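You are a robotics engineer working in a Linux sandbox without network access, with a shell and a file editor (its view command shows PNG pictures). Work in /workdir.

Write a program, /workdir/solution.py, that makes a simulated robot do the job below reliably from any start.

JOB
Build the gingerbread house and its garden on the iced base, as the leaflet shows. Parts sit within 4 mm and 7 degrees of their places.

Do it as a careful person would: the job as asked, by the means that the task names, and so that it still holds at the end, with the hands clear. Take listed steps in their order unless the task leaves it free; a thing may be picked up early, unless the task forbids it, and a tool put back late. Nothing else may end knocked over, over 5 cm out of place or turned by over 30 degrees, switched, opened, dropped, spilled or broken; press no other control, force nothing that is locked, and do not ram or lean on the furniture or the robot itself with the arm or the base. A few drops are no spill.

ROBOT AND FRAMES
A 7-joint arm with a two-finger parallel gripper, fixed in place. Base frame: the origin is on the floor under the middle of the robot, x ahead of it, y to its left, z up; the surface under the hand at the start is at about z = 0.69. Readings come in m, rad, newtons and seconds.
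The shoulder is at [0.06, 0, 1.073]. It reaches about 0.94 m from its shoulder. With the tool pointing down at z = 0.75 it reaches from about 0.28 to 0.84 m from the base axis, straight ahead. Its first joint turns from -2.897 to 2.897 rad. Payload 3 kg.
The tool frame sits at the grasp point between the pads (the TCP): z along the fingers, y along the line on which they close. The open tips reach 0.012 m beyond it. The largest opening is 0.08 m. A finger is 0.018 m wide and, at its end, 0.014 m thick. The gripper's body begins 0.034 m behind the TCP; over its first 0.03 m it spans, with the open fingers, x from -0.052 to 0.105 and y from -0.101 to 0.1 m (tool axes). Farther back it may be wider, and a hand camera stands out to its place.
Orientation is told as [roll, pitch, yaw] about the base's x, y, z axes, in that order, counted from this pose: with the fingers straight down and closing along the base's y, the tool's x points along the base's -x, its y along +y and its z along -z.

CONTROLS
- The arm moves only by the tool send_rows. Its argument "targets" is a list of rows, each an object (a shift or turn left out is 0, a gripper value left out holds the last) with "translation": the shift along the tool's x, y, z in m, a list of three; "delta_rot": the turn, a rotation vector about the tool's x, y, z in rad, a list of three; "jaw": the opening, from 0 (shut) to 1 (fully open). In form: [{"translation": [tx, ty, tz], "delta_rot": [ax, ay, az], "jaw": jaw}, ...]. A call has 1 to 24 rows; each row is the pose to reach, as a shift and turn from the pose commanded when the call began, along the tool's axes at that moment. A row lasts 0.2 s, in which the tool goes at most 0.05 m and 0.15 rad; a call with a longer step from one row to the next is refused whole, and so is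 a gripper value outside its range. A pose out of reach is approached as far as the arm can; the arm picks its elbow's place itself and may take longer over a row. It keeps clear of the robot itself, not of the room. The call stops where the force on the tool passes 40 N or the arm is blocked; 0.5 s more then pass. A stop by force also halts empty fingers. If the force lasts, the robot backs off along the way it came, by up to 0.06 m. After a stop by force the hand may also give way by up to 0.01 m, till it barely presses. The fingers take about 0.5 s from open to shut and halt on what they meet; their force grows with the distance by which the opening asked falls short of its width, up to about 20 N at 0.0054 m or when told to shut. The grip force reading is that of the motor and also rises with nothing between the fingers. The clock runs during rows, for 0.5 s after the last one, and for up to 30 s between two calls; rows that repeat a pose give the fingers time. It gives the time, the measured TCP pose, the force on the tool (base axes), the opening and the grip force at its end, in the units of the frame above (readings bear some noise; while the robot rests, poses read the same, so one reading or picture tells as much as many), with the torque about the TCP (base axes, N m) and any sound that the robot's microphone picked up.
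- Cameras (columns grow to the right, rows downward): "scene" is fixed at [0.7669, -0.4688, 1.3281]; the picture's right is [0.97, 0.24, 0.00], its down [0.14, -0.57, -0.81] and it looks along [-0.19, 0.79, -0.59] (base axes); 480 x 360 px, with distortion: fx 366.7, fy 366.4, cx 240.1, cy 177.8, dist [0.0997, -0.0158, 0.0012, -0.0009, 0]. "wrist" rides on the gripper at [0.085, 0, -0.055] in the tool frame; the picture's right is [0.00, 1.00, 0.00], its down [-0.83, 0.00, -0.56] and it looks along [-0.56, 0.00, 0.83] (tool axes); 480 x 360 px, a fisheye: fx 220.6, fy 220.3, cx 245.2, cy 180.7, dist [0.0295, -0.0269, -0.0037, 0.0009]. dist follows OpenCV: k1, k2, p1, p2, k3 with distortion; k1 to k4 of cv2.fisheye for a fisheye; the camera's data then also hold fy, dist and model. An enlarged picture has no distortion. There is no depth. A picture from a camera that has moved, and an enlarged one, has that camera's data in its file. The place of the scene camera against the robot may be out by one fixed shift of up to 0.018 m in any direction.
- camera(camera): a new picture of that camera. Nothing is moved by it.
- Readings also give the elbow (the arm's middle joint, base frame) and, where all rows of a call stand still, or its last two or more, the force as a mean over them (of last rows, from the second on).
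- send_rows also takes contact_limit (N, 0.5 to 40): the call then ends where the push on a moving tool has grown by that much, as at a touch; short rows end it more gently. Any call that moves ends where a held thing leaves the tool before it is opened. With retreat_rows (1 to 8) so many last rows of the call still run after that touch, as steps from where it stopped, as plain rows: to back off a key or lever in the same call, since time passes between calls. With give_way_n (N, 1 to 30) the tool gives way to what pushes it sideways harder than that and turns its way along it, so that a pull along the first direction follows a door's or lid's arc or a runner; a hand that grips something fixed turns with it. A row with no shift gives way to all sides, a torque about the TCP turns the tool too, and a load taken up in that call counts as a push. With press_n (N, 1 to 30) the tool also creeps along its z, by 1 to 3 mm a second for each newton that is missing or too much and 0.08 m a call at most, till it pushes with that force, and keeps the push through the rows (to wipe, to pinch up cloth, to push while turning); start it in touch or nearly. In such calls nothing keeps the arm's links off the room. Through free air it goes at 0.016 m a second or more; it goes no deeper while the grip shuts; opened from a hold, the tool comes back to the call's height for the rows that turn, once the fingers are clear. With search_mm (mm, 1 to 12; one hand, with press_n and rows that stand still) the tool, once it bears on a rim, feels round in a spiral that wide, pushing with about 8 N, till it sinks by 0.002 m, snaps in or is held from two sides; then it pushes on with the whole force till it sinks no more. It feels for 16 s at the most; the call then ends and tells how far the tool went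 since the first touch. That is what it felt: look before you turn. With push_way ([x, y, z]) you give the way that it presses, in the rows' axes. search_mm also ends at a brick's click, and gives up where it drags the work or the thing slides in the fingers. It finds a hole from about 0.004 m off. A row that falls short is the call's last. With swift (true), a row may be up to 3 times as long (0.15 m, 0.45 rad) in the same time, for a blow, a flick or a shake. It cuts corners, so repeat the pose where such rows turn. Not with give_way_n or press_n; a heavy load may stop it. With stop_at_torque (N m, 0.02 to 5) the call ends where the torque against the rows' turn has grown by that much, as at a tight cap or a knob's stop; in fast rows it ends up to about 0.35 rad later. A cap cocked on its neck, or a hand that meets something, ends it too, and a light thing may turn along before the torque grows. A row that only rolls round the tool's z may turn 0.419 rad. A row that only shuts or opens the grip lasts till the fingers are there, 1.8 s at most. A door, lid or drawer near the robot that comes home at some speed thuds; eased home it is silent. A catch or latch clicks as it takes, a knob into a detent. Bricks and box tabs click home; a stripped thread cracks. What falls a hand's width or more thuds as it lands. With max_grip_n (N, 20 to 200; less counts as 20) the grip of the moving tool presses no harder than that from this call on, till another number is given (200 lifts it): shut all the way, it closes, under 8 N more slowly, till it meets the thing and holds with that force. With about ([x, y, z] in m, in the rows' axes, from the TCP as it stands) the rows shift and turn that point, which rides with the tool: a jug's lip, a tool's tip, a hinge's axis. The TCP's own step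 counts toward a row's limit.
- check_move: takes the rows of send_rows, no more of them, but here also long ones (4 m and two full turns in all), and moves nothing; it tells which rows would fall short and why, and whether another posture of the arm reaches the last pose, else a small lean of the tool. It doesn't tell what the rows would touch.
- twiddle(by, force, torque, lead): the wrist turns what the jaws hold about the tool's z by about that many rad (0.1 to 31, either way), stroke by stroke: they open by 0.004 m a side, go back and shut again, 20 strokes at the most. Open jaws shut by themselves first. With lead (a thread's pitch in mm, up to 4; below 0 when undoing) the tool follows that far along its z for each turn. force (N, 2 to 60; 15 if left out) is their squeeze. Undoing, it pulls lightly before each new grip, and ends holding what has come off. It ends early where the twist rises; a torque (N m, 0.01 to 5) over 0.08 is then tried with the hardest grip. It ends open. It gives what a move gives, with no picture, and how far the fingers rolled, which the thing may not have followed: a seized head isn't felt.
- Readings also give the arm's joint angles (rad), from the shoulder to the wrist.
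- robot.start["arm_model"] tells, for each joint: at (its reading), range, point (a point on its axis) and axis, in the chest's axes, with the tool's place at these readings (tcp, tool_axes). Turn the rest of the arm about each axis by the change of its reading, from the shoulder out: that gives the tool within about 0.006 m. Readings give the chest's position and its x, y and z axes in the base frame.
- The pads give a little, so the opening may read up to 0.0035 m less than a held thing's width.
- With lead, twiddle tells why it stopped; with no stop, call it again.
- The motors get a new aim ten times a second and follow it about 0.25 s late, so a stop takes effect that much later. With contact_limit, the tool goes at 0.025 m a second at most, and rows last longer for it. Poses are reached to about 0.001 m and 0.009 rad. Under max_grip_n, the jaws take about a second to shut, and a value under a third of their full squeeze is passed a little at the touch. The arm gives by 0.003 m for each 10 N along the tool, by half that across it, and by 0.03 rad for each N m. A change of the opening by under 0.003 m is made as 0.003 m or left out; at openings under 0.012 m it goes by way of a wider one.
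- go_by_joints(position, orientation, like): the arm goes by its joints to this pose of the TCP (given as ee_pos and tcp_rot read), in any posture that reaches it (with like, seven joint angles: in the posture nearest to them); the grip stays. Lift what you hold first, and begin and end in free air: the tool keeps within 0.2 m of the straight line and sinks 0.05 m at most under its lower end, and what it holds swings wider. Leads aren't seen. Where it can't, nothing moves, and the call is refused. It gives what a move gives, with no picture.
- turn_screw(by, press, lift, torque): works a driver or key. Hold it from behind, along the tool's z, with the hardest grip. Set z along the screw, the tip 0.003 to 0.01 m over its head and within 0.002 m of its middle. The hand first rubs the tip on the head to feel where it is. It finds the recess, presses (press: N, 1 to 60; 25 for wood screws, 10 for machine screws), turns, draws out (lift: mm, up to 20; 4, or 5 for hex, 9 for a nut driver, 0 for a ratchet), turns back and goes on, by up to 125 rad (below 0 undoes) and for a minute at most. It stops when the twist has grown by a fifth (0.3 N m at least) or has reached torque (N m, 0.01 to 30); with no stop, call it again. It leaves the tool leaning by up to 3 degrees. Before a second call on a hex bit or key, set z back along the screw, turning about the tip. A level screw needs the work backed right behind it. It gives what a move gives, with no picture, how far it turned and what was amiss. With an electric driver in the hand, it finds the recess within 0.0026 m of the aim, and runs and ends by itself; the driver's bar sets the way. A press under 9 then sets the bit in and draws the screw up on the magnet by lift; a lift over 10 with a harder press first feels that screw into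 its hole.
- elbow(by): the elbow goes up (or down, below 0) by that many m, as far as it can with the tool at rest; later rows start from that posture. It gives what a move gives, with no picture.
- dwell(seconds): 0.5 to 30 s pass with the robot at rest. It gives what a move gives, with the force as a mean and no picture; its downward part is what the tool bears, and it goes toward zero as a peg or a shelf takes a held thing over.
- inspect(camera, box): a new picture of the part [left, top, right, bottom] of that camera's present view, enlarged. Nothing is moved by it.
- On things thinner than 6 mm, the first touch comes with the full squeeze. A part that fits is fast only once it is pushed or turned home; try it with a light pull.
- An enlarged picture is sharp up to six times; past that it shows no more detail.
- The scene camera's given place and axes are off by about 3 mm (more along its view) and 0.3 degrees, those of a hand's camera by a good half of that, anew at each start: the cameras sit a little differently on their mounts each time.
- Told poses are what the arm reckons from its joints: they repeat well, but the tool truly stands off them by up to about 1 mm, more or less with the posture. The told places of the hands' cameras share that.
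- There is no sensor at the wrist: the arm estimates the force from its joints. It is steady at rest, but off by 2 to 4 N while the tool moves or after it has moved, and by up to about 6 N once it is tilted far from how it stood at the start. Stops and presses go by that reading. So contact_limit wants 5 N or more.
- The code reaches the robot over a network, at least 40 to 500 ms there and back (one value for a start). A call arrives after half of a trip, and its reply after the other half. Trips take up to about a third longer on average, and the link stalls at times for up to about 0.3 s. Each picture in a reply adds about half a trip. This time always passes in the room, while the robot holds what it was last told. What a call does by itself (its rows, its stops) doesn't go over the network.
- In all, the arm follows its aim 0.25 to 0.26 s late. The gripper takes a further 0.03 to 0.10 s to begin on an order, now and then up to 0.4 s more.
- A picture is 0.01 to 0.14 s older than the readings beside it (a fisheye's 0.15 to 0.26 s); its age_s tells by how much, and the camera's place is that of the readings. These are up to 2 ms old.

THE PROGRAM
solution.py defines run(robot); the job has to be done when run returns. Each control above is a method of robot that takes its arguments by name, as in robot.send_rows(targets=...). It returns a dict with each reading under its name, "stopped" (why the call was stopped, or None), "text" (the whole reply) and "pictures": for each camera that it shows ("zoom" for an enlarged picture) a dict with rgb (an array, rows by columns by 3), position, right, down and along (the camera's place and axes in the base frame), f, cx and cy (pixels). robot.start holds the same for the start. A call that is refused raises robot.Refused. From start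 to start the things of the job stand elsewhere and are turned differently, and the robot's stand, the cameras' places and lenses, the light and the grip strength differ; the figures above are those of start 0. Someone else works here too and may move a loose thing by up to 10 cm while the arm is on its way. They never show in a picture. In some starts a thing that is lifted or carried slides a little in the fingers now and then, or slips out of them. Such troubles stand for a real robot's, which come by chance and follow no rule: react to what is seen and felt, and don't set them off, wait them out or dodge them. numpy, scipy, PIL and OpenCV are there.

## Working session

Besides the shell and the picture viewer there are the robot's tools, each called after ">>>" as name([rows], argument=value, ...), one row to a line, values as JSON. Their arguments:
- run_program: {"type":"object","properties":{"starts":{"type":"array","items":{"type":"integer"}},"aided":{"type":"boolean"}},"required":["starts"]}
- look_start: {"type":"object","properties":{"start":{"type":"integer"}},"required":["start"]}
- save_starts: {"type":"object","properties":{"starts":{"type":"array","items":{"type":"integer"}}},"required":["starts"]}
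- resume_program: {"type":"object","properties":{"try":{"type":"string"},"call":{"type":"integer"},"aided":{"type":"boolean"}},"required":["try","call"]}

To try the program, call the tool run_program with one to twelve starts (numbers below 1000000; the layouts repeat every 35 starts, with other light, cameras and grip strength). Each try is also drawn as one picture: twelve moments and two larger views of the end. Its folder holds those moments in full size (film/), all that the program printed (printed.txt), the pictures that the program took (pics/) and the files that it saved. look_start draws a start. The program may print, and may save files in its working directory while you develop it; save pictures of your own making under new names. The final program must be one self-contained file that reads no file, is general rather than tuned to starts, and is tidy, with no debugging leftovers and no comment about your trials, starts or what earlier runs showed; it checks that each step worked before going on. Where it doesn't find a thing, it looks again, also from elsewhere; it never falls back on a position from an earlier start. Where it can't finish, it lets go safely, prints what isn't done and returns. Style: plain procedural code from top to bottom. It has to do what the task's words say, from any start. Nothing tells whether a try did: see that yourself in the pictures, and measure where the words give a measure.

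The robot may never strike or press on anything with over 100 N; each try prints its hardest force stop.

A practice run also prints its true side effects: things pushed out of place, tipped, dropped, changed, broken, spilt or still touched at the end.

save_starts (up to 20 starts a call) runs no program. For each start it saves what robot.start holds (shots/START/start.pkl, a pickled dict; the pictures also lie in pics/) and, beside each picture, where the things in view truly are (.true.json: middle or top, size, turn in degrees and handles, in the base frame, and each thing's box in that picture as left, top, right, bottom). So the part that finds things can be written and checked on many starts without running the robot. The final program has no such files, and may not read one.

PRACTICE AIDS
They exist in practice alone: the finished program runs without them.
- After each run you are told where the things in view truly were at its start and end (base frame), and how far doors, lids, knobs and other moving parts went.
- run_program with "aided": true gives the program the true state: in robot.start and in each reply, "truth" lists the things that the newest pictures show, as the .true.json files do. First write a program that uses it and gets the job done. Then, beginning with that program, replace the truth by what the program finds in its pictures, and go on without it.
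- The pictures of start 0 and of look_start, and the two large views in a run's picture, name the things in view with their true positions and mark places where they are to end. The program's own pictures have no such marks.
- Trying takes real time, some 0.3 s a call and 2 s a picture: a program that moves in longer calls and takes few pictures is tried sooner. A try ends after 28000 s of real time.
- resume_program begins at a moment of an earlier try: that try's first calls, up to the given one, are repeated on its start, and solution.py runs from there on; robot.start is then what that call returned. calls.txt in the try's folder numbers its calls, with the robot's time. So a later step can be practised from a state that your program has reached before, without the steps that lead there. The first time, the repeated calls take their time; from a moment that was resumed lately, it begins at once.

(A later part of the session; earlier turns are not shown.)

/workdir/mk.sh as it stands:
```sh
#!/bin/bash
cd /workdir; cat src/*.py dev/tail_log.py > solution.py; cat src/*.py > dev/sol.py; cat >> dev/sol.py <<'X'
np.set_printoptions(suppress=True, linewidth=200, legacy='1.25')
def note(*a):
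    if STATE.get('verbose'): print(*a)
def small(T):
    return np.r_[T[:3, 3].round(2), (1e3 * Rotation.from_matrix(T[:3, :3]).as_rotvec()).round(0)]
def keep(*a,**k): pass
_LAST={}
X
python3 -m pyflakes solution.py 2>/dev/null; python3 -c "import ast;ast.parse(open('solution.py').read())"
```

```bash
cd /workdir; cat src/e_find.py src/f_plan.py
```

```text
# ---------------------------------------------------------------- finding the parts

STANDING, LYING = (5, 5, 0, 0, 0, 200), (4, 4, 3, 80, 80, 150)


def has_colour(view, colour):
    """How much each pixel has a colour, from 0 to 1."""
    if colour not in view:
        logs = np.log((cv2.GaussianBlur(view['rgb'], (0, 0), .6) + 8.) / (STATE['white'][view['camera']] + 8.))
        features = logs[..., 0] - logs[..., 1], logs[..., 2] - logs[..., 1], logs.max(2)
        depth = np.min([np.minimum(f - low, high - f) for f, (low, high) in zip(features, COLOURS[colour])], 0)
        view[colour] = (depth / .14 + .5).clip(0, 1).astype(np.float32)
    return view[colour]


def likeness(view, kind, distance):
    """How much each pixel has the colour of a kind of thing, with stripes and lines of icing filled in.

    Dark seams are not taken for chocolate.
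    """
    def disc(radius):
        return cv2.getStructuringElement(cv2.MORPH_ELLIPSE, [2 * int(radius * view['f'] / distance) + 3] * 2)

    image = has_colour(view, COLOUR_OF[kind])
    if kind == 'door':
        image = cv2.morphologyEx(image, cv2.MORPH_OPEN, disc(.3))
    return cv2.morphologyEx(image, cv2.MORPH_CLOSE, disc(5 if kind in ('ridge stick', 'door') else 1.6))


def silhouette(view, faces):
    mask = np.zeros(view['rgb'].shape[:2], np.uint8)
    ends = np.cumsum([len(face) for face in faces])[:-1]
    for pixels in np.split(project(view, np.vstack(faces)).clip(-3000, 3000), ends):
        cv2.fillPoly(mask, [(pixels * 16).astype(np.int32)], 1, shift=4)
    return mask


def open_view(view):
    """The pixels of a picture that neither the hand nor the rim of the lens covers."""
    if 'open' not in view:
        mask = (cv2.blur(view['rgb'].max(2), (7, 7)) > 15).astype(np.uint8)
        for box in hand_boxes(view['gap'])[:5 if view['camera'] == 'wrist' else None]:
            corners = box_corners(box)
            lines = np.linspace(corners[:, None], corners[None], 7).reshape(-1, 3)
            pixels = project(view, apply(view['tool'], lines)).clip(-3000, 3000)
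            cv2.fillConvexPoly(mask, cv2.convexHull(pixels.astype(np.int32)), 0)
        view['open'] = cv2.erode(mask, np.ones((7, 7)))
    return view['open']


def covered_by(view, thing):
    return cv2.dilate(silhouette(view, faces_of(thing)), np.ones((3, 3)))


def colour_volume(views, kind, cells):
    """For cells in the house frame, how much the pictures agree on a kind's colour where nothing known explains it."""
    volume = np.zeros(cells.shape[:3], np.float32)
    images = [np.dstack([view['free'] * likeness(view, kind, 250), view['free']]) for view in views]
    for level in range(len(cells)):
        sums = sum(view['nearness'][level][..., None] * sample(image, view['pixels'][level])
                   for view, image in zip(views, images))
        volume[level] = (sums[..., 0] / np.maximum(sums[..., 1], .4)) ** 2
    return volume


def vacant(cells):
    """Which cells in the house frame are not within the base, the walls of the house or a known thing."""
    solids = [(np.eye(4), (PLATE_X[0], PLATE_Y[0], MAT), (PLATE_X[1], PLATE_Y[1], 0))]
    if sum(part['place'] is not None for part in STATE['parts']) >= 4:
        solids.append((np.eye(4), (-48, -49, 0), (48, 49, 100)))
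    for part in STATE['parts']:
        body = SHAPES[part['kind']]['edges']
        solids.append((inv(part['pose']) @ STATE['house'], body.min(0), body.max(0)))
    empty = np.ones(cells.shape[:3], bool)
    for pose, low, high in solids:
        local = apply(pose.astype(np.float32), cells)
        empty &= ((local < low) | (local > high)).any(-1)
    return empty


def rests(kind, fallen):
    """The ways in which a kind rests in the house frame: upright on the mat, or else in all ways that it may land."""
    if not fallen or kind == 'post':
        return [shift(0, 0, MAT)]
    sides = [np.eye(4)] if kind in ('roof panel', 'ridge stick') else [turn('x', 90), np.eye(4)]
    sides += [turn('y', 90)] if kind in ('wall', 'door', 'fence') else []
    sides = [side @ shift(*-SHAPES[kind]['within'].mean(0)) for side in sides]
    return [shift(0, 0, floor - apply(side, SHAPES[kind]['skin'])[:, 2].min()) @ side
            for side in sides for floor in (MAT, 0, MAT + 6)[:3 if side is sides[0] else 2]]


def candidates(volume, cells, kind, rest):
    """The places where a part that rests in some way fits the colour volume best, as (score, pose)."""
    templates, floor = [], cells[0, 0, 0]
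    for name in ('within', 'around'):
        points = apply(rest, SHAPES[kind][name]) - [0, 0, floor[2]]
        if np.ptp(points[:, 2]) > 20:
            points = points[(abs((points[:, 2] + 3) % 6 - 3) <= 1.5) & (points[:, 2] > 8)]
        templates.append(points[::len(points) // 150 + 1])
    core = templates[0][norm(templates[0][:, :2], axis=1) < 9]
    column = volume[np.unique((core[:, 2] / 6).round().astype(int))].mean(0)
    seeds = np.argwhere(cv2.dilate(column, np.ones((5, 5))) > .3)
    scores = []
    for yaw in range(0, 180 if rest[2, 2] > .5 else 360, 5):
        means = []
        for points in templates:
            x, y, z = (apply(turn('z', yaw), points) / [3, 3, 6]).round().astype(int).T
            means.append(volume.take(np.ravel_multi_index((z.clip(0), seeds[:, :1] + y, seeds[:, 1:] + x), volume.shape,
                                                          mode='clip')).mean(1))
        scores.append(means[0] - means[1])
    best, yaws, found = np.max(scores, 0), 5 * np.argmax(scores, 0), []
    while len(found) < 4 and best.max(initial=0) > .2:
        i = best.argmax()
        found.append((best[i], STATE['house'] @ shift(*cells[0][tuple(seeds[i])][:2], 0) @ turn('z', yaws[i]) @ rest))
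        best[norm(seeds - seeds[i], axis=1) < 9] = 0
    return found


def find_outline(view, image, pixels, outward, reach, scale):
    """Where, along the outward lines through the pixels, a contrast ends a stretch of the part's colour.

    The reach is in mm, the scale in pixels for each mm. Also tells on which lines there is such a place.
    """
    step = max(scale / 5, .5)
    steps = step * np.arange(-int(reach * scale / step) - 10, int(reach * scale / step) + 11)
    lines = pixels[:, None] + steps[:, None] * outward[:, None]
    like, logs = sample(image, lines), np.log(sample(view['rgb'], lines) + 8.)
    windows = sliding_window_view(like, 7, axis=1)
    ends = windows[:, :-10].max(2) - .7 * windows[:, 10:].mean(2)
    contrast = norm(logs[:, 10:-6] - logs[:, 6:-10], axis=2)
    steps = steps[8:-8]
    rating = ends * np.minimum(contrast, .8) ** .5 * (1 - .3 * np.abs(steps) / steps[-1]) + contrast / 20
    rows, peak = np.arange(len(lines)), rating.argmax(1)
    near = np.abs(steps - steps[peak, None]) < 3.5 * step
    weight = np.maximum(contrast - (contrast * near).max(1, keepdims=True) / 2, 0) * near + 1e-9
    offset = (weight * steps).sum(1) / weight.sum(1)
    return pixels + offset[:, None] * outward, (ends[rows, peak] > .5) & (contrast[rows, peak] > .1)


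def clear_view(view, part):
    """The pixels where a part's outline can be trusted: not on the hand, nor on things before it or of its colour."""
    def distance(thing):
        return norm(skin_of(thing).mean(0) - view['pose'][:3, 3])

    kind = part['kind']
    faces = [face for other in others_than(part)
             if COLOUR_OF[other['kind']] == COLOUR_OF[kind] or distance(other) < distance(part)
             for face in faces_of(other)]
    if COLOUR_OF[kind] == 'gingerbread':
        corners = base_corners(STATE['house'])[[0, 1, 3, 2, 0]]
        rim = np.vstack([np.linspace(one, other, 9) for one, other in zip(corners, corners[1:])])
        faces += [np.array([one, other, other + [0, 0, MAT], one + [0, 0, MAT]]) for one, other in zip(rim, rim[1:])]
    return open_view(view) & (1 - cv2.dilate(silhouette(view, faces), np.ones((11, 11))) if faces else 1)


def outline_pairs(view, image, mask, model, pose, reach, scale):
    """The points on a part's outline that have an edge near them in a picture, those edges and the ways outward.

    Also gives how many points of the outline show.
    """
    body = silhouette(view, [apply(pose, face) for face in model['faces']]).astype(np.float32)
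    body = cv2.GaussianBlur(body, (0, 0), 1.5)
    pixels = project(view, apply(pose, model['edges']))
    slope = np.stack([sample(cv2.Sobel(body, -1, 1 - i, i), pixels[None])[0] for i in (0, 1)], 1)
    across = (project(view, apply(pose, model['edges'] + model['along'])) - pixels)[:, ::-1] * [1, -1]
    across /= norm(across, axis=1, keepdims=True) + 1e-9
    rise = (slope * across).sum(1)
    shown = (abs(rise) > np.maximum(1, .8 * norm(slope, axis=1))) & (sample(body, pixels[None])[0] < .75)
    shown &= sample(mask, pixels[None])[0] > 0
    outward = -across[shown] * np.sign(rise[shown, None])
    if not shown.any():
        return model['edges'][shown], outward, outward, 0
    edges, good = find_outline(view, image, pixels[shown], outward, reach, scale)
    good &= sample(mask, edges[None])[0] > 0
    return model['edges'][shown][good], edges[good], outward[good], shown.sum()


def fit_part(views, part, pose, slack, reaches):
    """Fits a part's pose to its outline in the pictures, searching as far as the reaches, in mm.

    The slack tells how far it may shift (mm) and turn (mrad) about its middle, along the robot's axes. Also gives
    the share of the visible outline that agrees, and the number of points on that outline.
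    """
    kind, values = part['kind'], np.zeros(7)
    x, y, z = apply(inv(STATE['house']) @ pose, SHAPES[kind]['edges']).T
    in_holder = kind + ' holder' in SHAPES and not part['fallen']
    bare = z > np.where(on_plate(x, y), -1 if part['fallen'] else 0, MAT + 10 if in_holder else -np.inf)
    model = dict(SHAPES[kind], edges=SHAPES[kind]['edges'][bare], along=SHAPES[kind]['along'][bare])
    middle = shift(*apply(pose, model['within'].mean(0)))
    distances = [norm(middle[:3, 3] - view['pose'][:3, 3]) for view in views]
    scales = [view['f'] / distance for view, distance in zip(views, distances)]
    images = [likeness(view, kind, distance) for view, distance in zip(views, distances)]
    masks = [clear_view(view, part) for view in views]

    def trial(values):
        return middle @ nudge(values[:6] * slack) @ inv(middle) @ pose

    def misses(values):
        at, bloat = trial(values), values[6] / 2
        return np.concatenate([((project(view, apply(at, points)) - edges) * outward).sum(1) + bloat
                               for view, (points, edges, outward, _) in zip(views, found)] + [2 * values])

    for reach in reaches:
        found = [outline_pairs(view, image, mask, model, trial(values), reach, scale)
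                 for view, image, mask, scale in zip(views, images, masks, scales)]
        values = least_squares(misses, values, loss='soft_l1', f_scale=max(.7, .5 * np.mean(scales))).x
    agreeing = (np.abs(misses(values)[:-7]) < max(1.5, .8 * np.mean(scales))).sum()
    shown = sum(entry[3] for entry in found)
    return trial(values), agreeing / (shown + 1), shown


def search(views, wanted, fallen):
    """Looks for parts of the wanted kinds, the large ones first, and adds them to the known parts."""
    cells = np.stack([grid(np.arange(-480, 480, 3.), np.arange(-270, 190, 3.), MAT + z) for z in range(3, 125, 6)])
    cells = cells.astype(np.float32)
    for view in views:
        layers = (apply(STATE['house'], layer) for layer in cells)
        view['pixels'], view['nearness'] = zip(*[
            (project(view, layer).clip(-9, 999).astype(np.float16),
             ((250 / norm(layer - view['pose'][:3, 3], axis=-1).clip(50)) ** 3).astype(np.float16)) for layer in layers])
        view['free'] = open_view(view).astype(np.float32)
        for part in STATE['parts']:
            view['free'] *= 1 - covered_by(view, part)
    if 'mat' not in STATE:
        mat = cv2.erode((colour_volume(views, 'mat', cells[:1])[0] > .5).astype(np.uint8), np.ones((5, 5)))
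        STATE['mat'] = cv2.convexHull(cells[0, ..., :2][mat > 0])
    for kind in [kind for kind in KINDS if kind in wanted]:
        rated, volume = [], colour_volume(views, kind, cells) * (vacant(cells) if fallen else 1)
        for lying in (False, True)[:1 + fallen]:
            for score, pose in [spot for rest in rests(kind, lying) for spot in candidates(volume, cells, kind, rest)]:
                if cv2.pointPolygonTest(STATE['mat'], tuple((inv(STATE['house']) @ pose)[:2, 3]), True) < -15:
                    score /= 1.5 if fallen else 3
                nearest = sorted(views, key=lambda view: norm(view['pose'][:3, 3] - pose[:3, 3]))[:4]
                slack, reaches = (LYING, (6, 4, 2)) if lying else ((3, 3, 0, 0, 0, 15), (4, 2))
                part = {'kind': kind, 'pose': pose, 'place': None, 'fallen': lying}
                part['pose'], share, _ = fit_part(nearest, part, pose, slack, reaches)
                rated.append((score * share, part, nearest))
        note(kind, sorted([round(r[0], 2) for r in rated])[::-1][:8])
        missing = wanted.count(kind)
        for rating, part, nearest in sorted(rated, key=lambda entry: -entry[0]):
            apart = all(norm(skin_of(part).mean(0) - skin_of(other).mean(0)) > 16 for other in STATE['parts'])
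            if missing and rating > (.25 if fallen else .15) and apart:
                missing -= 1
                middle = apply(part['pose'], grid(np.arange(-20, 21.), np.arange(40, 90.), 0)[..., [0, 2, 1]])
                part['pink'] = max(sample(has_colour(view, 'pink'), project(view, middle)).mean() for view in nearest)
                STATE['parts'].append(part)
                for view in views:
                    view['free'] *= 1 - covered_by(view, part)


# ---------------------------------------------------------------- planning

def obstacles(without=None):
    """Points on the icing, the parts and the holders, and in the room behind the base that is left to the leaflet."""
    icing = grid(np.arange(PLATE_X[0], PLATE_X[1] + 1, 5), np.arange(PLATE_Y[0], PLATE_Y[1] + 1, 5), 0)
    things = [skin_of(thing) for thing in others_than(without) + STATE['holders']]
    return np.vstack([apply(STATE['house'], icing.reshape(-1, 3)), STATE['leaflet'], *things])


def box_distances(boxes, pose, points):
    """How far each box, given in the frame of a pose, stays from the points and the mat; 20 mm at the most."""
    local = apply(inv(pose), points)
    local = local[((local > boxes[:, :3].min(0) - 20) & (local < boxes[:, 3:].max(0) + 20)).all(1)]
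    apart = np.maximum(boxes[:, None, :3] - local, local - boxes[:, None, 3:]).clip(0)
    lowest = pose[2, 3] + np.minimum(boxes[:, :3] * pose[2, :3], boxes[:, 3:] * pose[2, :3]).sum(1)
    return np.minimum(norm(apart, axis=-1).min(1, initial=20), lowest - STATE['house'][2, 3] - MAT)


def clearance(pose, gap, points):
    """The room around the hand; the fingers are allowed 4 mm less than the rest."""
    distances = box_distances(hand_boxes(gap), pose, points)
    return min(distances[:4].min() + 4, distances[4:].min())


def effort(spot):
    """Grows as the arm gets stretched or folded, or as its last joint nears a stop."""
    twist, (reach, bend) = abs(spot[3] - bearing(spot) - 45), posture(spot)
    return (max(0, reach - 650) / 15 + max(0, 280 - reach) / 15 + max(0, twist - 125) / 12 + max(0, -bend) / 12
            + max(0, -22 - bend) / 3 + abs(spot[5]) / 4 + max(0, reach - 700) / 3 + 99 * (reach > 716))


def route(here, goal, gap, part=None, held=None):
    """The spots of a way up, across and down, no higher than the hand and a part held in it need."""
    points = obstacles(part)

    def free(spot):
        if part:
            body = SHAPES[part['kind']]['skin']
            box, pose = np.r_[body.min(0), body.max(0)][None], pose_of(spot) @ held
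            if min(box_distances(box, shift(0, 0, -sag) @ pose, points)[0] for sag in (0, 20)) < 12:
                return False
        return clearance(pose_of(spot), gap, points) >= 14

    for height in np.arange(min(here[2], goal[2]), 1100, 15):
        start, end = at_height(here, max(here[2], height)), at_height(goal, max(goal[2], height))
        if all(free(spot) for spot in cut_up([start, start, end], 15, 8)[::-1]):
            break
    return [start, start, end, end, goal, goal]


def travel(goal, gap=None, part=None, held=None):
    return go(*route(spot_of(STATE['aim']), goal, max(gap or 0, opening()), part, held), gap=gap)


def gap_for(width):
    return min(width + 12, 80)


@cache
def grasps(kind):
    """The ways to hold a kind of part, as (cost, width, pose of the tool in the part's frame)."""
    found = []
    for family, (width, frame, heights, offsets, tilts) in enumerate(GRIPS[kind]):
        for z, tilt in product(heights, tilts):
            tip = np.abs(apply(turn('y', tilt), [(9, 0, 12), (-9, 0, 12)])[:, 0]).max()
            for x in offsets or [tip + 1.2 - SHAPES[kind]['skin'][:, 1].max()]:
                cost = 5 * family + (z - heights[0]) / 2 + (tilt / 12 + abs(x) / 3 if offsets else tilts.index(tilt) / 2)
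                found += [(cost, width, frame @ pose_of([side * x, 0, z, 0, side * tilt, 0]))
                          for side in (1, -1)[:1 + bool(x or tilt)]]
    return found


def plans(part, source, goal):
    """Yields ways to move a part from a pose to a goal, the roomy and easy ones first."""
    kind, others, choices = part['kind'], obstacles(part), grasps(part['kind'])
    spins = range(0, 360, 15 if kind in ROUND else 180)
    poses = [[pose @ turn('z', spin) for spin in spins] for pose in (source, goal['pose'])]
    yaw, options = spot_of(STATE['aim'])[3], []
    poses[1] = [shift(0, 0, max(0, goal['seating'][2])) @ pose for pose in poses[1]]
    near = [others[norm(others - pose[:3, 3], axis=1) < 350] for pose in (source, goal['pose'])]

    @cache
    def room(end, spin, index):
        hand, gap = poses[end][spin] @ choices[index][2], gap_for(choices[index][1])
        least = clearance(hand, gap, near[end][::11])
        for back, rise in ((0, 0), (15, 0), (BACK_OFF, 0), (0, 15), (0, 40)):
            if least > 4.2:
                points = near[end] if rise else np.vstack([near[end], apply(poses[end][spin], SHAPES[kind]['skin'])])
                least = min(least, clearance(shift(0, 0, rise) @ hand @ shift(0, 0, -back), gap, points))
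        return least

    def usable(end, grasp):
        hands = [(spin, pose @ grasp) for spin, pose in enumerate(poses[end])]
        spots = [(spin, spot_of(hand)) for spin, hand in hands if abs(hand[2, 1]) < .5 and hand[2, 2] < -.4]
        return [(effort(spot), spin, spot[3]) for spin, spot in spots]

    for index, (cost, _, grasp) in enumerate(choices):
        picks = usable(0, grasp)
        options += [(cost + e0 + e1 + (abs(y0 - y1) + abs(y0 - yaw)) / 150, False, index, s0, s1)
                    for e1, s1, y1 in (usable(1, grasp) if picks else []) for e0, s0, y0 in picks if e0 + e1 < 99]
    heapify(options)
    while options:
        cost, weighed, index, s0, s1 = heappop(options)
        if weighed:
            yield dict(goal, cost=cost, width=choices[index][1], grasp=choices[index][2],
                       source=poses[0][s0], spin=turn('z', spins[s1]), room=(room(0, s0, index), room(1, s1, index)))
        elif room(1, s1, index) > 4.2 and room(0, s0, index) > 4.2:
            tightness = max(0, 7.5 - min(room(0, s0, index), room(1, s1, index)))
            heappush(options, (cost + .6 * tightness ** 2, True, index, s0, s1))


def way_in(kind, held, plan):
    """The last spots of the way to a goal, from free air to a little above the seat."""
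    target, height = plan['pose'] @ plan['spin'], plan['seating'][0] + 24

    def over(height, twist=0):
        return spot_of(shift(0, 0, height) @ target @ turn('z', twist) @ inv(held))

    if kind == 'door' and plan['place'] is not None:
        return [moved(over(height), STATE['house'][:3, :3] @ (0, -22, 0)), over(height)]
    if kind == 'wall' and plan['place'] is not None:
        twist = min((30, -30), key=lambda twist: effort(over(42, twist)) + abs(over(42, twist)[3] - over(42)[3]) / 30)
        return [over(102, twist), over(42, twist), over(42), over(height)]
    return [over(height)]


def seats(part, place):
    """Yields the goals in which a part stands upright: its place, then the empty holders that take it."""
    kind = part['kind']
    uphill = shift(4 * np.sign(place[2, 0]), 0, 0) if kind == 'roof panel' else np.eye(4)
    yield {'pose': STATE['house'] @ place @ uphill, 'seating': SEATING[kind], 'place': place, 'fallen': False}
    for holder in sorted(STATE['holders'], key=lambda holder: norm(holder['pose'][:2, 3])):
        if all(norm(skin_of(other) - holder['pose'][:3, 3], axis=1).min() > 12 for other in STATE['parts']):
            if holder['kind'] == kind + ' holder':
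                yield {'pose': holder['pose'], 'seating': IN_HOLDER, 'place': None, 'fallen': False}
            if holder['kind'] == 'gable holder' and kind == 'wall' and abs(part['pose'][2, 1]) > .7:
                for spin in (0, 180):
                    on_side = turn('z', spin) @ shift(-40.3, 0, 39.4) @ turn('y', 90)
                    yield {'pose': holder['pose'] @ on_side, 'seating': IN_HOLDER, 'place': None, 'fallen': True}


def free_patches(part):
    """The two places on the mat, in the house frame, that leave the most room around a part and are easy to reach."""
    points = apply(inv(STATE['house']), obstacles(part))
    points = points[points[:, 2] < 150]
    size = norm(np.ptp(SHAPES[part['kind']]['skin'], axis=0)) / 2

    def merit(patch):
        apart = norm(points[:, :2] - patch[:2], axis=1)
        if min(apart.min(), cv2.pointPolygonTest(STATE['mat'], tuple(patch[:2]), True) - 15) < size + 8:
            return -np.inf
        return min(160, (apart + 4 * np.maximum(0, 10 - points[:, 2])).min()) - abs(norm(apply(STATE['house'], patch)[:2]) - 560) / 3

    patches = sorted(((merit(patch), tuple(patch)) for patch in
                      grid(np.arange(-460, 461, 20), np.arange(-260, 121, 20), 0).reshape(-1, 3)), reverse=True)
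    patches = [np.array(patch) for worth, patch in patches if worth > -np.inf]
    return patches[:1] + [patch for patch in patches if norm(patch - patches[0]) > 150][:1]


def goals(part, place):
    """Yields where a part may be taken: to a seat, or else to a free place from which it can go on with a new grip."""
    yield from seats(part, place)
    kind, stops = part['kind'], []
    poses = [shift(*patch) @ turn('z', yaw) @ rests(kind, True)[0]
             for patch in free_patches(part) for yaw in range(0, 360, 45)]
    for pose in poses + [shift(x, y, 0) for x, y in LEDGES if kind in GUMDROPS]:
        onward = (next(plans(part, STATE['house'] @ pose, seat), None) for seat in seats(part, place))
        stops += [(plan['cost'], STATE['house'] @ pose) for plan in islice(filter(None, onward), 1)]
    note('stops', [round(c, 1) for c, _ in stops])
    for _, pose in sorted(stops, key=lambda stop: stop[0]):
        yield {'pose': pose, 'seating': ON_MAT, 'place': None, 'fallen': True}


def workable_plan(part, place):
    """The best plan whose whole way the arm can follow, or None."""
    for goal in goals(part, place):
        tried = set()
        for plan in plans(part, part['pose'], goal):
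            hand, held, gap = plan['source'] @ plan['grasp'], inv(plan['grasp']), gap_for(plan['width'])
            pick, put = spot_of(hand), spot_of(plan['pose'] @ plan['spin'] @ plan['grasp'])
            manner = tuple((np.r_[pick[3:], put[3:]] / [25, 7, 20, 25, 7, 20]).round())
            if manner in tried:
                continue
            tried.add(manner)
            last = way_in(part['kind'], held, plan)
            if reachable(*route(spot_of(STATE['aim']), spot_of(hand @ shift(0, 0, -BACK_OFF)), gap), pick,
                         *route(pick, last[0], gap, part, held), *last, put):
                note('plan', len(tried), round(plan['cost'], 1), np.round(plan['room'], 1), plan['width'], plan['grasp'][:3, 3].round(), pick.round(), put.round(), 'final' if plan['place'] is not None else 'STATION')
                return plan
            if len(tried) > 40:
                break
        note('no plan', len(tried))
    return None


def spot_above(thing, yaw, distances, slant=0, part=None):
    """A spot with this yaw from which the wrist camera looks down on a thing at about a slant, or None."""
    body, points = skin_of(thing), obstacles(part)
    top = np.r_[body[:, :2].mean(0), body[:, 2].max()]
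    spots = [(abs(34 - tilt - above - slant) / 8 + distance / 50, viewpoint(top, yaw, tilt, distance, above))
             for tilt in (-15, 0, 15, 30, 45) for above in (19, 0) for distance in distances]
    for _, spot in sorted(spots, key=lambda entry: entry[0] + effort(entry[1]))[:20]:
        if clearance(pose_of(spot), 80, points) >= 15 and reachable(*route(spot_of(STATE['aim']), spot, 80)):
            return spot
    return None
```

```bash
cd /workdir; cat src/g_job.py dev/tail_log.py dev/tail_drop.py dev/t19.py
```

```text
# ---------------------------------------------------------------- looking

def spots_over_mat(offset):
    """Spots for pictures of the whole mat: along its front, and back over its middle with the hand turned."""
    house, row = STATE['house'], np.array([-330, -210, -90, 90, 210, 330]) + offset
    spots = [spot_of(house @ pose_of([x, -110 - offset, 250, 90, -5, 0])) for x in row]
    for x in row[::-1]:
        point = apply(house, [x, -30 - offset, 0])
        spots.append(min((viewpoint(point, heading(house) + yaw, 15, 290, 19) for yaw in (0, 180)),
                         key=lambda spot: effort(spot) + abs(spot[3] - spots[-1][3]) / 60))
    return spots


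def spots_around(point):
    """Spots for pictures of a place on the mat, from above and from three sides."""
    point = np.r_[point[:2], STATE['house'][2, 3]]
    return [viewpoint(point, bearing(point) + swing, tilt, 290, 19)
            for swing, tilt in ((-70, -10), (0, 15), (0, -10), (110, -10), (110, 35))]


def survey(spots, wanted, fallen):
    """Takes pictures from the spots and looks in them for the wanted parts."""
    views = []
    for spot in spots:
        if reachable(spot) and travel(spot, 80):
            views.append(photo())
            keep('survey', views[-1])
    if views:
        search(views, wanted, fallen)


def pictures_of(part, yaw, angles, count):
    """Yields up to so many close pictures of a part, each at a swing of the hand from the yaw and at a slant."""
    for swing, slant in angles:
        spot = spot_above(part, yaw + swing, (130, 160, 200, 250), slant) if count else None
        if spot is not None and travel(spot, 80):
            count -= 1
            yield close_up(box_around(part))


def look_alikes(part):
    """The poses of a fallen part that are easily mistaken for its own: slid along the stick, or end for end."""
    if part['kind'] == 'ridge stick':
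        return [part['pose'] @ shift(x, 0, 0) for x in range(-40, 41, 10)]
    middle = shift(*SHAPES[part['kind']]['within'].mean(0))
    return [part['pose'] @ middle @ turn('y', flip) @ inv(middle)
            for flip in (0, 180)[:1 + (abs(part['pose'][2, 2]) < .5)]]


def level(part):
    """Takes a fallen part that is measured to lie nearly flat on the mat or the icing to lie just so."""
    pose = part['pose']
    if part['kind'] in ROUND:
        pose = pose @ turn('z', np.degrees(np.arctan2(-pose[2, 0], pose[2, 1])))
    axis, middle = abs(pose[2, :3]).argmax(), shift(*skin_of(part).mean(0))
    tilt = np.cross(pose[:3, axis] * np.sign(pose[2, axis]), (0, 0, 1))
    part['pose'] = middle @ nudge([0, 0, 0, *1000 * tilt]) @ inv(middle) @ pose if norm(tilt) < .08 else pose
    for floor in (MAT, 0):
        above = skin_of(part)[:, 2].min() - STATE['house'][2, 3] - floor
        if abs(above) < 3.5:
            part['pose'] = shift(0, 0, -above) @ part['pose']


def measure(part, yaw):
    """Looks down on a loose part, from several sides if it has fallen, and measures its pose. False if it is gone."""
    if part['fallen']:
        views = list(pictures_of(part, yaw, ((-80, 25), (80, 25), (0, 25), (0, 0), (-40, 25), (40, 25)), 4))
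        guesses, slack = look_alikes(part), LYING
    else:
        views = list(pictures_of(part, yaw, ((0, 0), (40, 0), (-40, 0)), 1))
        guesses, slack = [part['pose']], STANDING
    for view in views: keep('look', view, kind=part['kind'], pose=part['pose'], fallen=part['fallen'])
    if not views:
        return False
    fits = [fit_part(views, part, guess, slack, (6, 4, 2.5, 1.5, 1)) for guess in guesses]
    note('look', len(views), [round(f[1], 2) for f in fits], small(inv(part['pose']) @ max(fits, key=lambda fit: fit[1])[0]))
    part['pose'], share, _ = max(fits, key=lambda fit: fit[1])
    if part['fallen']:
        level(part)
    return share > .45


def is_gone(part, view):
    """Whether a picture shows where a part should be, but not its outline."""
    _, share, shown = fit_part([view], part, part['pose'], (2, 2, 0, 0, 0, 20), (3, 2, 1.5))
    note('there', round(share, 2), shown)
    return shown > 30 and share < .4


def stands(part):
    """Checks from two sides that a part is where it was put, and follows the base if that has been shifted."""
    views = []
    for view in pictures_of(part, spot_of(STATE['aim'])[3], ((0, 10), (-70, 30), (70, 30), (-35, 30), (35, 30)), 2):
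        keep('after', view, kind=part['kind'], target=part['pose'], place=part['place'], fallen=part['fallen'])
        views.append(view)
        if len(views) == 1 and part['place'] is not None:
            follow_base(close_up(base_corners(STATE['house'])))
    if not views:
        return True
    slack = [2] * 3 + [0 if part['kind'] in ROUND else 40] * 3
    pose, share, shown = fit_part(views, part, part['pose'], slack, (5, 3, 2, 1.5))
    note('stands', len(views), round(share, 2), shown, round(astray(part, pose), 1))
    return shown < 30 or share > .5 and astray(part, pose) < 4


# ---------------------------------------------------------------- handling

def settle(point, target):
    """Shifts the tool until a point that rides with it is at the target."""
    for _ in range(4):
        error = target - apply(tool(), point)
        if norm(error[:2]) < .35 and norm(error) < .9:
            break
        go(moved(spot_of(STATE['aim']), error))


def holds(plan):
    return abs(opening() + 1 - plan['width']) < 2.5 + plan['width'] / 20


def let_go(plan):
    set_jaws(gap_for(plan['width']), 2)
    go(spot_of(STATE['aim'] @ shift(0, 0, -BACK_OFF)), stride=8)


def pick_up(part, plan):
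    """Takes a part and lifts it clear of its holder. Gives its pose in the hand, or None."""
    hand = plan['source'] @ plan['grasp']
    if not travel(spot_of(hand @ shift(0, 0, -BACK_OFF)), gap_for(plan['width'])):
        return None
    view = close_up(box_around(part))
    keep('pregrasp', view, kind=part['kind'], pose=part['pose'])
    if is_gone(part, view):
        return None
    if go(spot_of(hand), stride=4, contact_limit=8):
        settle(np.zeros(3), hand[:3, 3])
    else:
        go_up(1)
    error = inv(hand) @ tool()
    if norm(error[:3, 3]) < 3.5:
        swing = np.degrees(np.arctan2(error[0, 2], error[2, 2]))
        held = inv(plan['grasp'] @ shift(error[0, 3], 0, error[2, 3]) @ turn('y', swing))
        set_jaws(0, 3, max_grip_n=20)
        note('grip', small(error), opening(), STATE['reading']['joint angles'])
        keep('gripped', close_up(box_around({'kind': part['kind'], 'pose': tool() @ held}, 12)), kind=part['kind'], held=held)
        if holds(plan) and go_up(20, stride=4) and holds(plan):
            return held
    note('PICK FAILED', small(error), opening())
    let_go(plan)
    return None


def lower(held, plan, offset, start):
    """Lowers the held part into its seat from a height, a little to one side. Gives the height that it reaches."""
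    foot, target = held[:3, 3], plan['pose'] @ plan['spin']
    seat, aside = target[:3, 3], apply(turn('z', heading(plan['pose'] @ EDGES) - 90), [*offset, 0])

    def height():
        return apply(tool(), foot)[2] - seat[2]

    if go_up(start - height(), stride=3, contact_limit=7):
        go(moved(spot_of(target @ inv(held)), aside + [0, 0, start]), stride=3)
        settle(foot, seat + aside + [0, 0, start])
        go_up(plan['seating'][2] - height(), stride=1.2, contact_limit=7)
    note('lower', offset, (apply(tool(), foot) - seat).round(1), bool(STATE['reading']['stopped']), STATE['reading']['force'], opening())
    return height()


def insert(held, plan):
    """Puts the held part into its seat, feeling around where it meets a rim. True once it is in.

    A part that has slid down in the fingers stops early too. A touch beside its slot tells by how much it has slid.
    """
    entry, caught, _ = plan['seating']
    height, slide = lower(held, plan, (0, 0), entry + 2.5), 0
    if height >= caught and holds(plan) and entry <= IN_SLOT[0]:
        height = lower(held, plan, (0, -6), height + entry + 2.5)
        slide = max(0, height - entry)
    for offset in FEELING:
        if height - slide < caught or not holds(plan):
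            break
        height = lower(held, plan, offset, height + 2.5)
    return height - slide < caught


def put_down(part, held, plan):
    """Carries the held part to its goal and puts it in, if need be after a new look at the base. True if it went in."""
    def carry(spot):
        arrived = travel(spot, None, part, held) and holds(plan)
        part['pose'] = tool() @ held
        return arrived

    for again in (False, True):
        if again and plan['place'] is not None:
            house, middle = STATE['house'], apply(STATE['house'], [0, -35, 0])
            if carry(viewpoint(middle, spot_of(STATE['aim'])[3], 10, 330, 24)):
                follow_base(close_up(base_corners(house)))
            plan = dict(plan, pose=STATE['house'] @ inv(house) @ plan['pose'])
        way = way_in(part['kind'], held, plan)
        if holds(plan) and carry(way[0]):
            note('carried', opening(), STATE['reading']['joint angles'])
            keep('lead', close_up(box_around(part, 12)), kind=part['kind'], held=held)
            keep('lead scene', photo('scene'), kind=part['kind'], held=held)
            if plan['place'] is not None and not again and base_shift(close_up(base_corners(STATE['house'])))[1] > 5:
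                continue
            if go(*way, stride=3, contact_limit=7) and insert(held, plan):
                part.update(pose=plan['pose'] @ plan['spin'], place=plan['place'], fallen=plan['fallen'])
                return True
            note('NOT IN')
            if holds(plan):
                go(*way[::-1], stride=6)
        if not holds(plan):
            note('LOST', STATE['reading']['time_s'], (inv(STATE['house']) @ tool())[:3, 3].round())
            break
    return False


# ---------------------------------------------------------------- the job

def choose(name, kind, place):
    """The loose part for a step: the right gable, or the one of a pair that leaves the other an easy way, too."""
    loose = [part for part in STATE['parts'] if part['kind'] == kind and part['place'] is None]
    if kind == 'gable':
        loose = [part for part in loose if (part['pink'] > .15) == (name == 'heart gable')]

    def cost(part, place):
        return next(plans(part, part['pose'], next(seats(part, place))), {'cost': 99})['cost']

    if len(loose) == 2:
        twin = next(other for other_name, other_kind, other in STEPS if other_kind == kind and other_name != name)
        return min((loose, loose[::-1]), key=lambda pair: cost(pair[0], place) + cost(pair[1], twin))[0]
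    return loose[0] if loose else None


def find_again(kind, place, point):
    """Looks for a part that was last seen at a point: in its place, near the point, then all over the mat.

    Gives the part, or None.
    """
    known = len(STATE['parts'])
    part = {'kind': kind, 'pose': STATE['house'] @ place, 'place': None, 'fallen': True}
    unwind()
    if point is not None and norm((point - part['pose'][:3, 3])[:2]) < 60 and measure(part, bearing(point) + 45):
        STATE['parts'].append(part)
    for spots in ([] if point is None else [spots_around(point)]) + [spots_over_mat(0), spots_over_mat(40)]:
        if len(STATE['parts']) == known:
            unwind()
            survey(spots, [kind], True)
    if len(STATE['parts']) > known: note('found', (inv(STATE['house']) @ STATE['parts'][-1]['pose']).round(2)[2:3, :3], (inv(STATE['house']) @ STATE['parts'][-1]['pose']).round()[:3, 3])
    return STATE['parts'][-1] if len(STATE['parts']) > known else None


def move_part(part, place):
    """One try to take a part to its place, or to where it is easier to grip. False if it is not to be seen after it."""
    plan = None if part['fallen'] else workable_plan(part, place)
    if plan is None:
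        unwind(always=True)
    if not measure(part, spot_of(plan['source'] @ plan['grasp'])[3] if plan else bearing(part['pose'][:3, 3]) + 45):
        return False
    plan = workable_plan(part, place)
    if plan is None: _LAST['noplan'] = _LAST.get('noplan', 0) + 1
    held = plan and pick_up(part, plan)
    if held is None:
        return True
    back = dict(plan, pose=plan['source'], spin=np.eye(4), seating=ON_MAT if part['fallen'] else IN_HOLDER,
                place=None, fallen=part['fallen'])
    inserted = put_down(part, held, plan) or holds(plan) and put_down(part, held, back)
    if not inserted and holds(plan):
        go_up(-80, stride=3, contact_limit=7)
    if part['place'] is not None:
        part['pose'] = STATE['house'] @ place
    let_go(plan)
    unwind()
    return inserted and stands(part)


def do_step(name, kind, place):
    """Brings a part to its place. False if that fails."""
    part, last_seen = choose(name, kind, place), None
    for _ in range(9):
        note('=====', name, _, STATE['reading']['time_s'])
        if _LAST.pop('noplan', 0): return False
        unwind()
        if part is None:
            part = find_again(kind, place, last_seen)
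            if part is None:
                return False
            part = choose(name, kind, place) if kind == 'gable' else part
        elif astray(part, STATE['house'] @ place) < 3.5:
            part.update(pose=STATE['house'] @ place, place=place, fallen=False)
        elif not move_part(part, place):
            part, last_seen, STATE['parts'] = None, part['pose'][:3, 3], others_than(part)
        if part is not None and part['place'] is not None:
            return True
    return False


def prepare(robot):
    """Finds the base and the parts. False if the base is not to be found."""
    STATE.update(robot=robot, reading=robot.start, parts=[], holders=[], white={},
                 mount={'wrist': np.eye(4), 'scene': np.eye(4)})
    STATE['aim'] = tool()
    STATE['wrist camera'] = inv(tool()) @ as_view(robot.start['pictures']['wrist'], 'wrist')['pose']
    house = find_base()
    go(at_height(spot_of(STATE['aim']), max(tool()[2, 3], 980)))
    if house is None or not calibrate(house):
        return False
    board = grid(np.arange(-160, 161, 10), np.arange(0, 290, 10), 0).reshape(-1, 3)
    STATE['leaflet'] = apply(STATE['house'] @ shift(0, 135, MAT) @ turn('x', 72), board)
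    survey(spots_over_mat(0), [kind for _, kind, _ in STEPS], False)
    STATE['holders'] = [{'kind': part['kind'] + ' holder', 'pose': part['pose']} for part in STATE['parts']
                        if part['kind'] + ' holder' in SHAPES]
    return True


def run(robot):
    left = [name for name, _, _ in STEPS]
    if prepare(robot):
        for name, kind, place in STEPS:
            if not do_step(name, kind, place):
                break
            left.remove(name)
        travel(at_height(spot_of(STATE['aim']), max(tool()[2, 3], 950)), 80)
    print('Not done: ' + ', '.join(left) if left else 'The house and its garden are built.')


# DEV
import pickle as _pk, time as _time
np.set_printoptions(suppress=True, linewidth=200, legacy='1.25')
_T0 = _time.time()
_LAST = {}
def note(*a):
    with open('log.txt', 'a') as f: print(*a, file=f)
def small(T):
    return np.r_[T[:3, 3].round(2), (1e3 * Rotation.from_matrix(T[:3, :3]).as_rotvec()).round(0)]
def keep(label, view, **kw):
    if view is None:
        note('no view', label); return
    v = {k: x for k, x in view.items() if k not in COLOURS and k not in ('rgb', 'open', 'pixels', 'nearness', 'free')}
    with open('keep.pkl', 'ab') as f:
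        _pk.dump(dict(kw, label=label, view=v, call=_LAST['n'], truth=_LAST.get('truth'), house=STATE['house'], mount=dict(STATE['mount']), white=dict(STATE['white']),
                      cam=STATE['wrist camera'], parts=[dict(p) for p in STATE['parts']], holders=[dict(p) for p in STATE['holders']], mat=STATE.get('mat'), leaflet=STATE.get('leaflet'), time=STATE['reading']['time_s']), f)
class _Spy:
    def __init__(self, robot): self._r = robot; self.start = robot.start; self.Refused = robot.Refused; _LAST['n'] = 0
    def __getattr__(self, name):
        def call(**kw):
            _LAST['n'] += 1
            r = getattr(self._r, name)(**kw)
            if r.get('pictures'): _LAST['truth'] = r.get('truth')
            if name == 'check_move' and r.get('would fall short'): note('  #%d check:' % _LAST['n'], r['text'][18:100].replace('\n', ' '))
            if name != 'check_move' and (r.get('stopped') or 'sound' in r.get('text', '') or 'short' in r.get('text', '')):
                note('  #%d %s:' % (_LAST['n'], name), str(r.get('stopped'))[:60], {k: v for k, v in r.items() if not k.startswith(('joints allow', 'stopped')) and k not in ('text', 'time_s', 'ee_pos', 'tcp_rot', 'force', 'ft_torque', 'width', 'grasp_force', 'joint angles', 'elbow', 'chest position', 'chest axes', 'pictures', 'truth')})
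            return r
        return call
_run = run
def run(robot):
    _run(_Spy(robot))
    for i, (y, t) in enumerate(((90, 10), (0, 10))):
        s = viewpoint(apply(STATE['house'], [0, -35, 40]), heading(STATE['house']) + y, t, 260, 10)
        if reachable(s) and travel(s, 80): keep('end', close_up(np.vstack([base_corners(STATE['house']), apply(STATE['house'], [[0, 50, 120]])])))
    note('real', _time.time() - _T0, 'sim', STATE['reading']['time_s'])
# DEV: deliberate drops, to practise the recovery
_DROP = {'rows': None, 'step': None}
_travel, _do_step, _getattr = travel, do_step, _Spy.__getattr__
def travel(goal, gap=None, part=None, held=None):
    if part is not None and _DROP['step']:
        here = spot_of(STATE['aim'])
        _DROP['rows'] = int(_DROP['rng'].integers(len(cut_up([here, *route(here, goal, opening(), part, held)], 44, 7.5)) - 1))
        _DROP['step'] = None
    return _travel(goal, gap, part, held)
def _drop_getattr(self, name):
    call = _getattr(self, name)
    def dropping(**kw):
        k = _DROP['rows']
        if name != 'send_rows' or k is None: return call(**kw)
        if k >= len(kw['targets']):
            _DROP['rows'] -= len(kw['targets']); return call(**kw)
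        _DROP['rows'] = None
        call(targets=kw['targets'][:k] + [dict(r, jaw=(opening() + 4) / 80) for r in kw['targets'][k:k + 2]])
        r = call(targets=[{'jaw': 0}] * 3)
        note('DROPPED in row', k)
        return dict(r, stopped='dropped')
    return dropping
_Spy.__getattr__ = _drop_getattr
def do_step(name, kind, place):
    if 'rng' not in _DROP:
        _DROP['rng'] = np.random.default_rng(int(STATE['robot'].start['pictures']['wrist']['rgb'].sum()) + SEED)
        note('mat', STATE['mat'].reshape(-1, 2).min(0), STATE['mat'].reshape(-1, 2).max(0))
    _DROP['step'] = _DROP['rng'].random() < CHANCE.get(kind, 0)
    drop = _DROP['step']
    ok = _do_step(name, kind, place)
    note('RESULT', name, 'dropped' if drop else 'plain', ok)
    return True
SEED = 0
CHANCE = {'wall': .2, 'door': 1, 'tree foot': 0, 'tree top': .15, 'roof panel': .5, 'ridge stick': 1, 'red gumdrop': .7, 'yellow gumdrop': .7, 'purple gumdrop': .7, 'post': .4, 'fence': .3}
from kit import *
import sys,time,sol
from scipy.spatial import cKDTree
sol.reachable=lambda *spots: all(posture(s)[1]>-36 and 240<posture(s)[0]<717 for s in spots)
rng=np.random.default_rng(int(sys.argv[1])); N=int(sys.argv[2])
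for n in map(int,sys.argv[3:]):
  name,kind,place=STEPS[n]
  for trial in range(N):
    s=int(rng.integers(20));H=STATE['house']=true_house(s);STATE['aim']=pose_of([450,100,950,0,0,0])
    STATE['parts']=[dict(kind=k,pose=kit_pose(H,x,y),place=None,fallen=False,pink=.4*(x==0)) for k,x,y in KIT+[('yellow gumdrop',60,-285)]]
    STATE['holders']=[{'kind':p['kind']+' holder','pose':p['pose']} for p in STATE['parts'] if p['kind']+' holder' in SHAPES]
    STATE['mat']=np.array([[-408,-222],[411,-222],[411,138],[-408,138]],np.float32)[:,None]
    board = grid(np.arange(-160, 161, 10), np.arange(0, 290, 10), 0).reshape(-1, 3)
    STATE['leaflet'] = apply(STATE['house'] @ shift(0, 135, MAT) @ turn('x', 72), board)
    for _,k,p in STEPS[:n+1]:
        part=[q for q in STATE['parts'] if q['kind']==k and q['place'] is None][0]
        if _!=name: part['pose']=H@p;part['place']=p
    src=(inv(H)@part['pose'])[:3,3]; tree=cKDTree(obstacles(part))
    R=rests(kind,True)
    while True:
        t=rng.random(); xy=src[:2]*t+place[:2,3]*(1-t)+rng.normal(0,25,2)
        on=abs(xy[0])<130 and -135<xy[1]<65
        r=rng.choice([0]*4+list(range(3,len(R),2)))+on
        part['pose']=H@shift(*xy,0)@turn('z',rng.random()*360)@R[r]; part['fallen']=True
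        sk=skin_of(part); hs=apply(inv(H),sk)
        inside=(abs(hs[:,0])<131)&(hs[:,1]>-136)&(hs[:,1]<66)
        up=sk[hs[:,2]>hs[:,2].min()+2]
        if (inside.all() if on else not inside.any()) and tree.query(up)[0].min()>1.5 and not (n>3 and abs(xy).max()<45): break
    o=[];t0=time.time()
    for hop in range(4):
        pl=workable_plan(part,place)
        if pl is None: o.append('NO PLAN');break
        A,B=spot_of(pl['source']@pl['grasp']),spot_of(pl['pose']@pl['spin']@pl['grasp'])
        o.append('w%d t%d>%d c%.0f %s'%(pl['width'],A[4],B[4],pl['cost'],'FINAL' if pl['place'] is not None else ('mat%s'%(inv(H)@pl['pose'])[:2,3].round() if pl['seating']==ON_MAT else 'holder')))
        part.update(pose=pl['pose']@pl['spin'],fallen=pl['fallen'])
        if pl['place'] is not None: break
    print(name,s,xy.round(),'rest',r,' | '.join(o),'%.0fs'%(time.time()-t0),flush=True)
```

```bash
cd /workdir; ./mk.sh; tail -5 solution.py; rm -rf dev/src_017; cp -r src dev/src_017; df -h /workdir | tail -1; du -sh runs
```

```text
    _run(_Spy(robot))
    for i, (y, t) in enumerate(((90, 10), (0, 10))):
        s = viewpoint(apply(STATE['house'], [0, -35, 40]), heading(STATE['house']) + y, t, 260, 10)
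        if reachable(s) and travel(s, 80): keep('end', close_up(np.vstack([base_corners(STATE['house']), apply(STATE['house'], [[0, 50, 120]])])))
    note('real', _time.time() - _T0, 'sim', STATE['reading']['time_s'])
/dev/vda        252G  3.8G   78G   5% /
2.3G	runs
```

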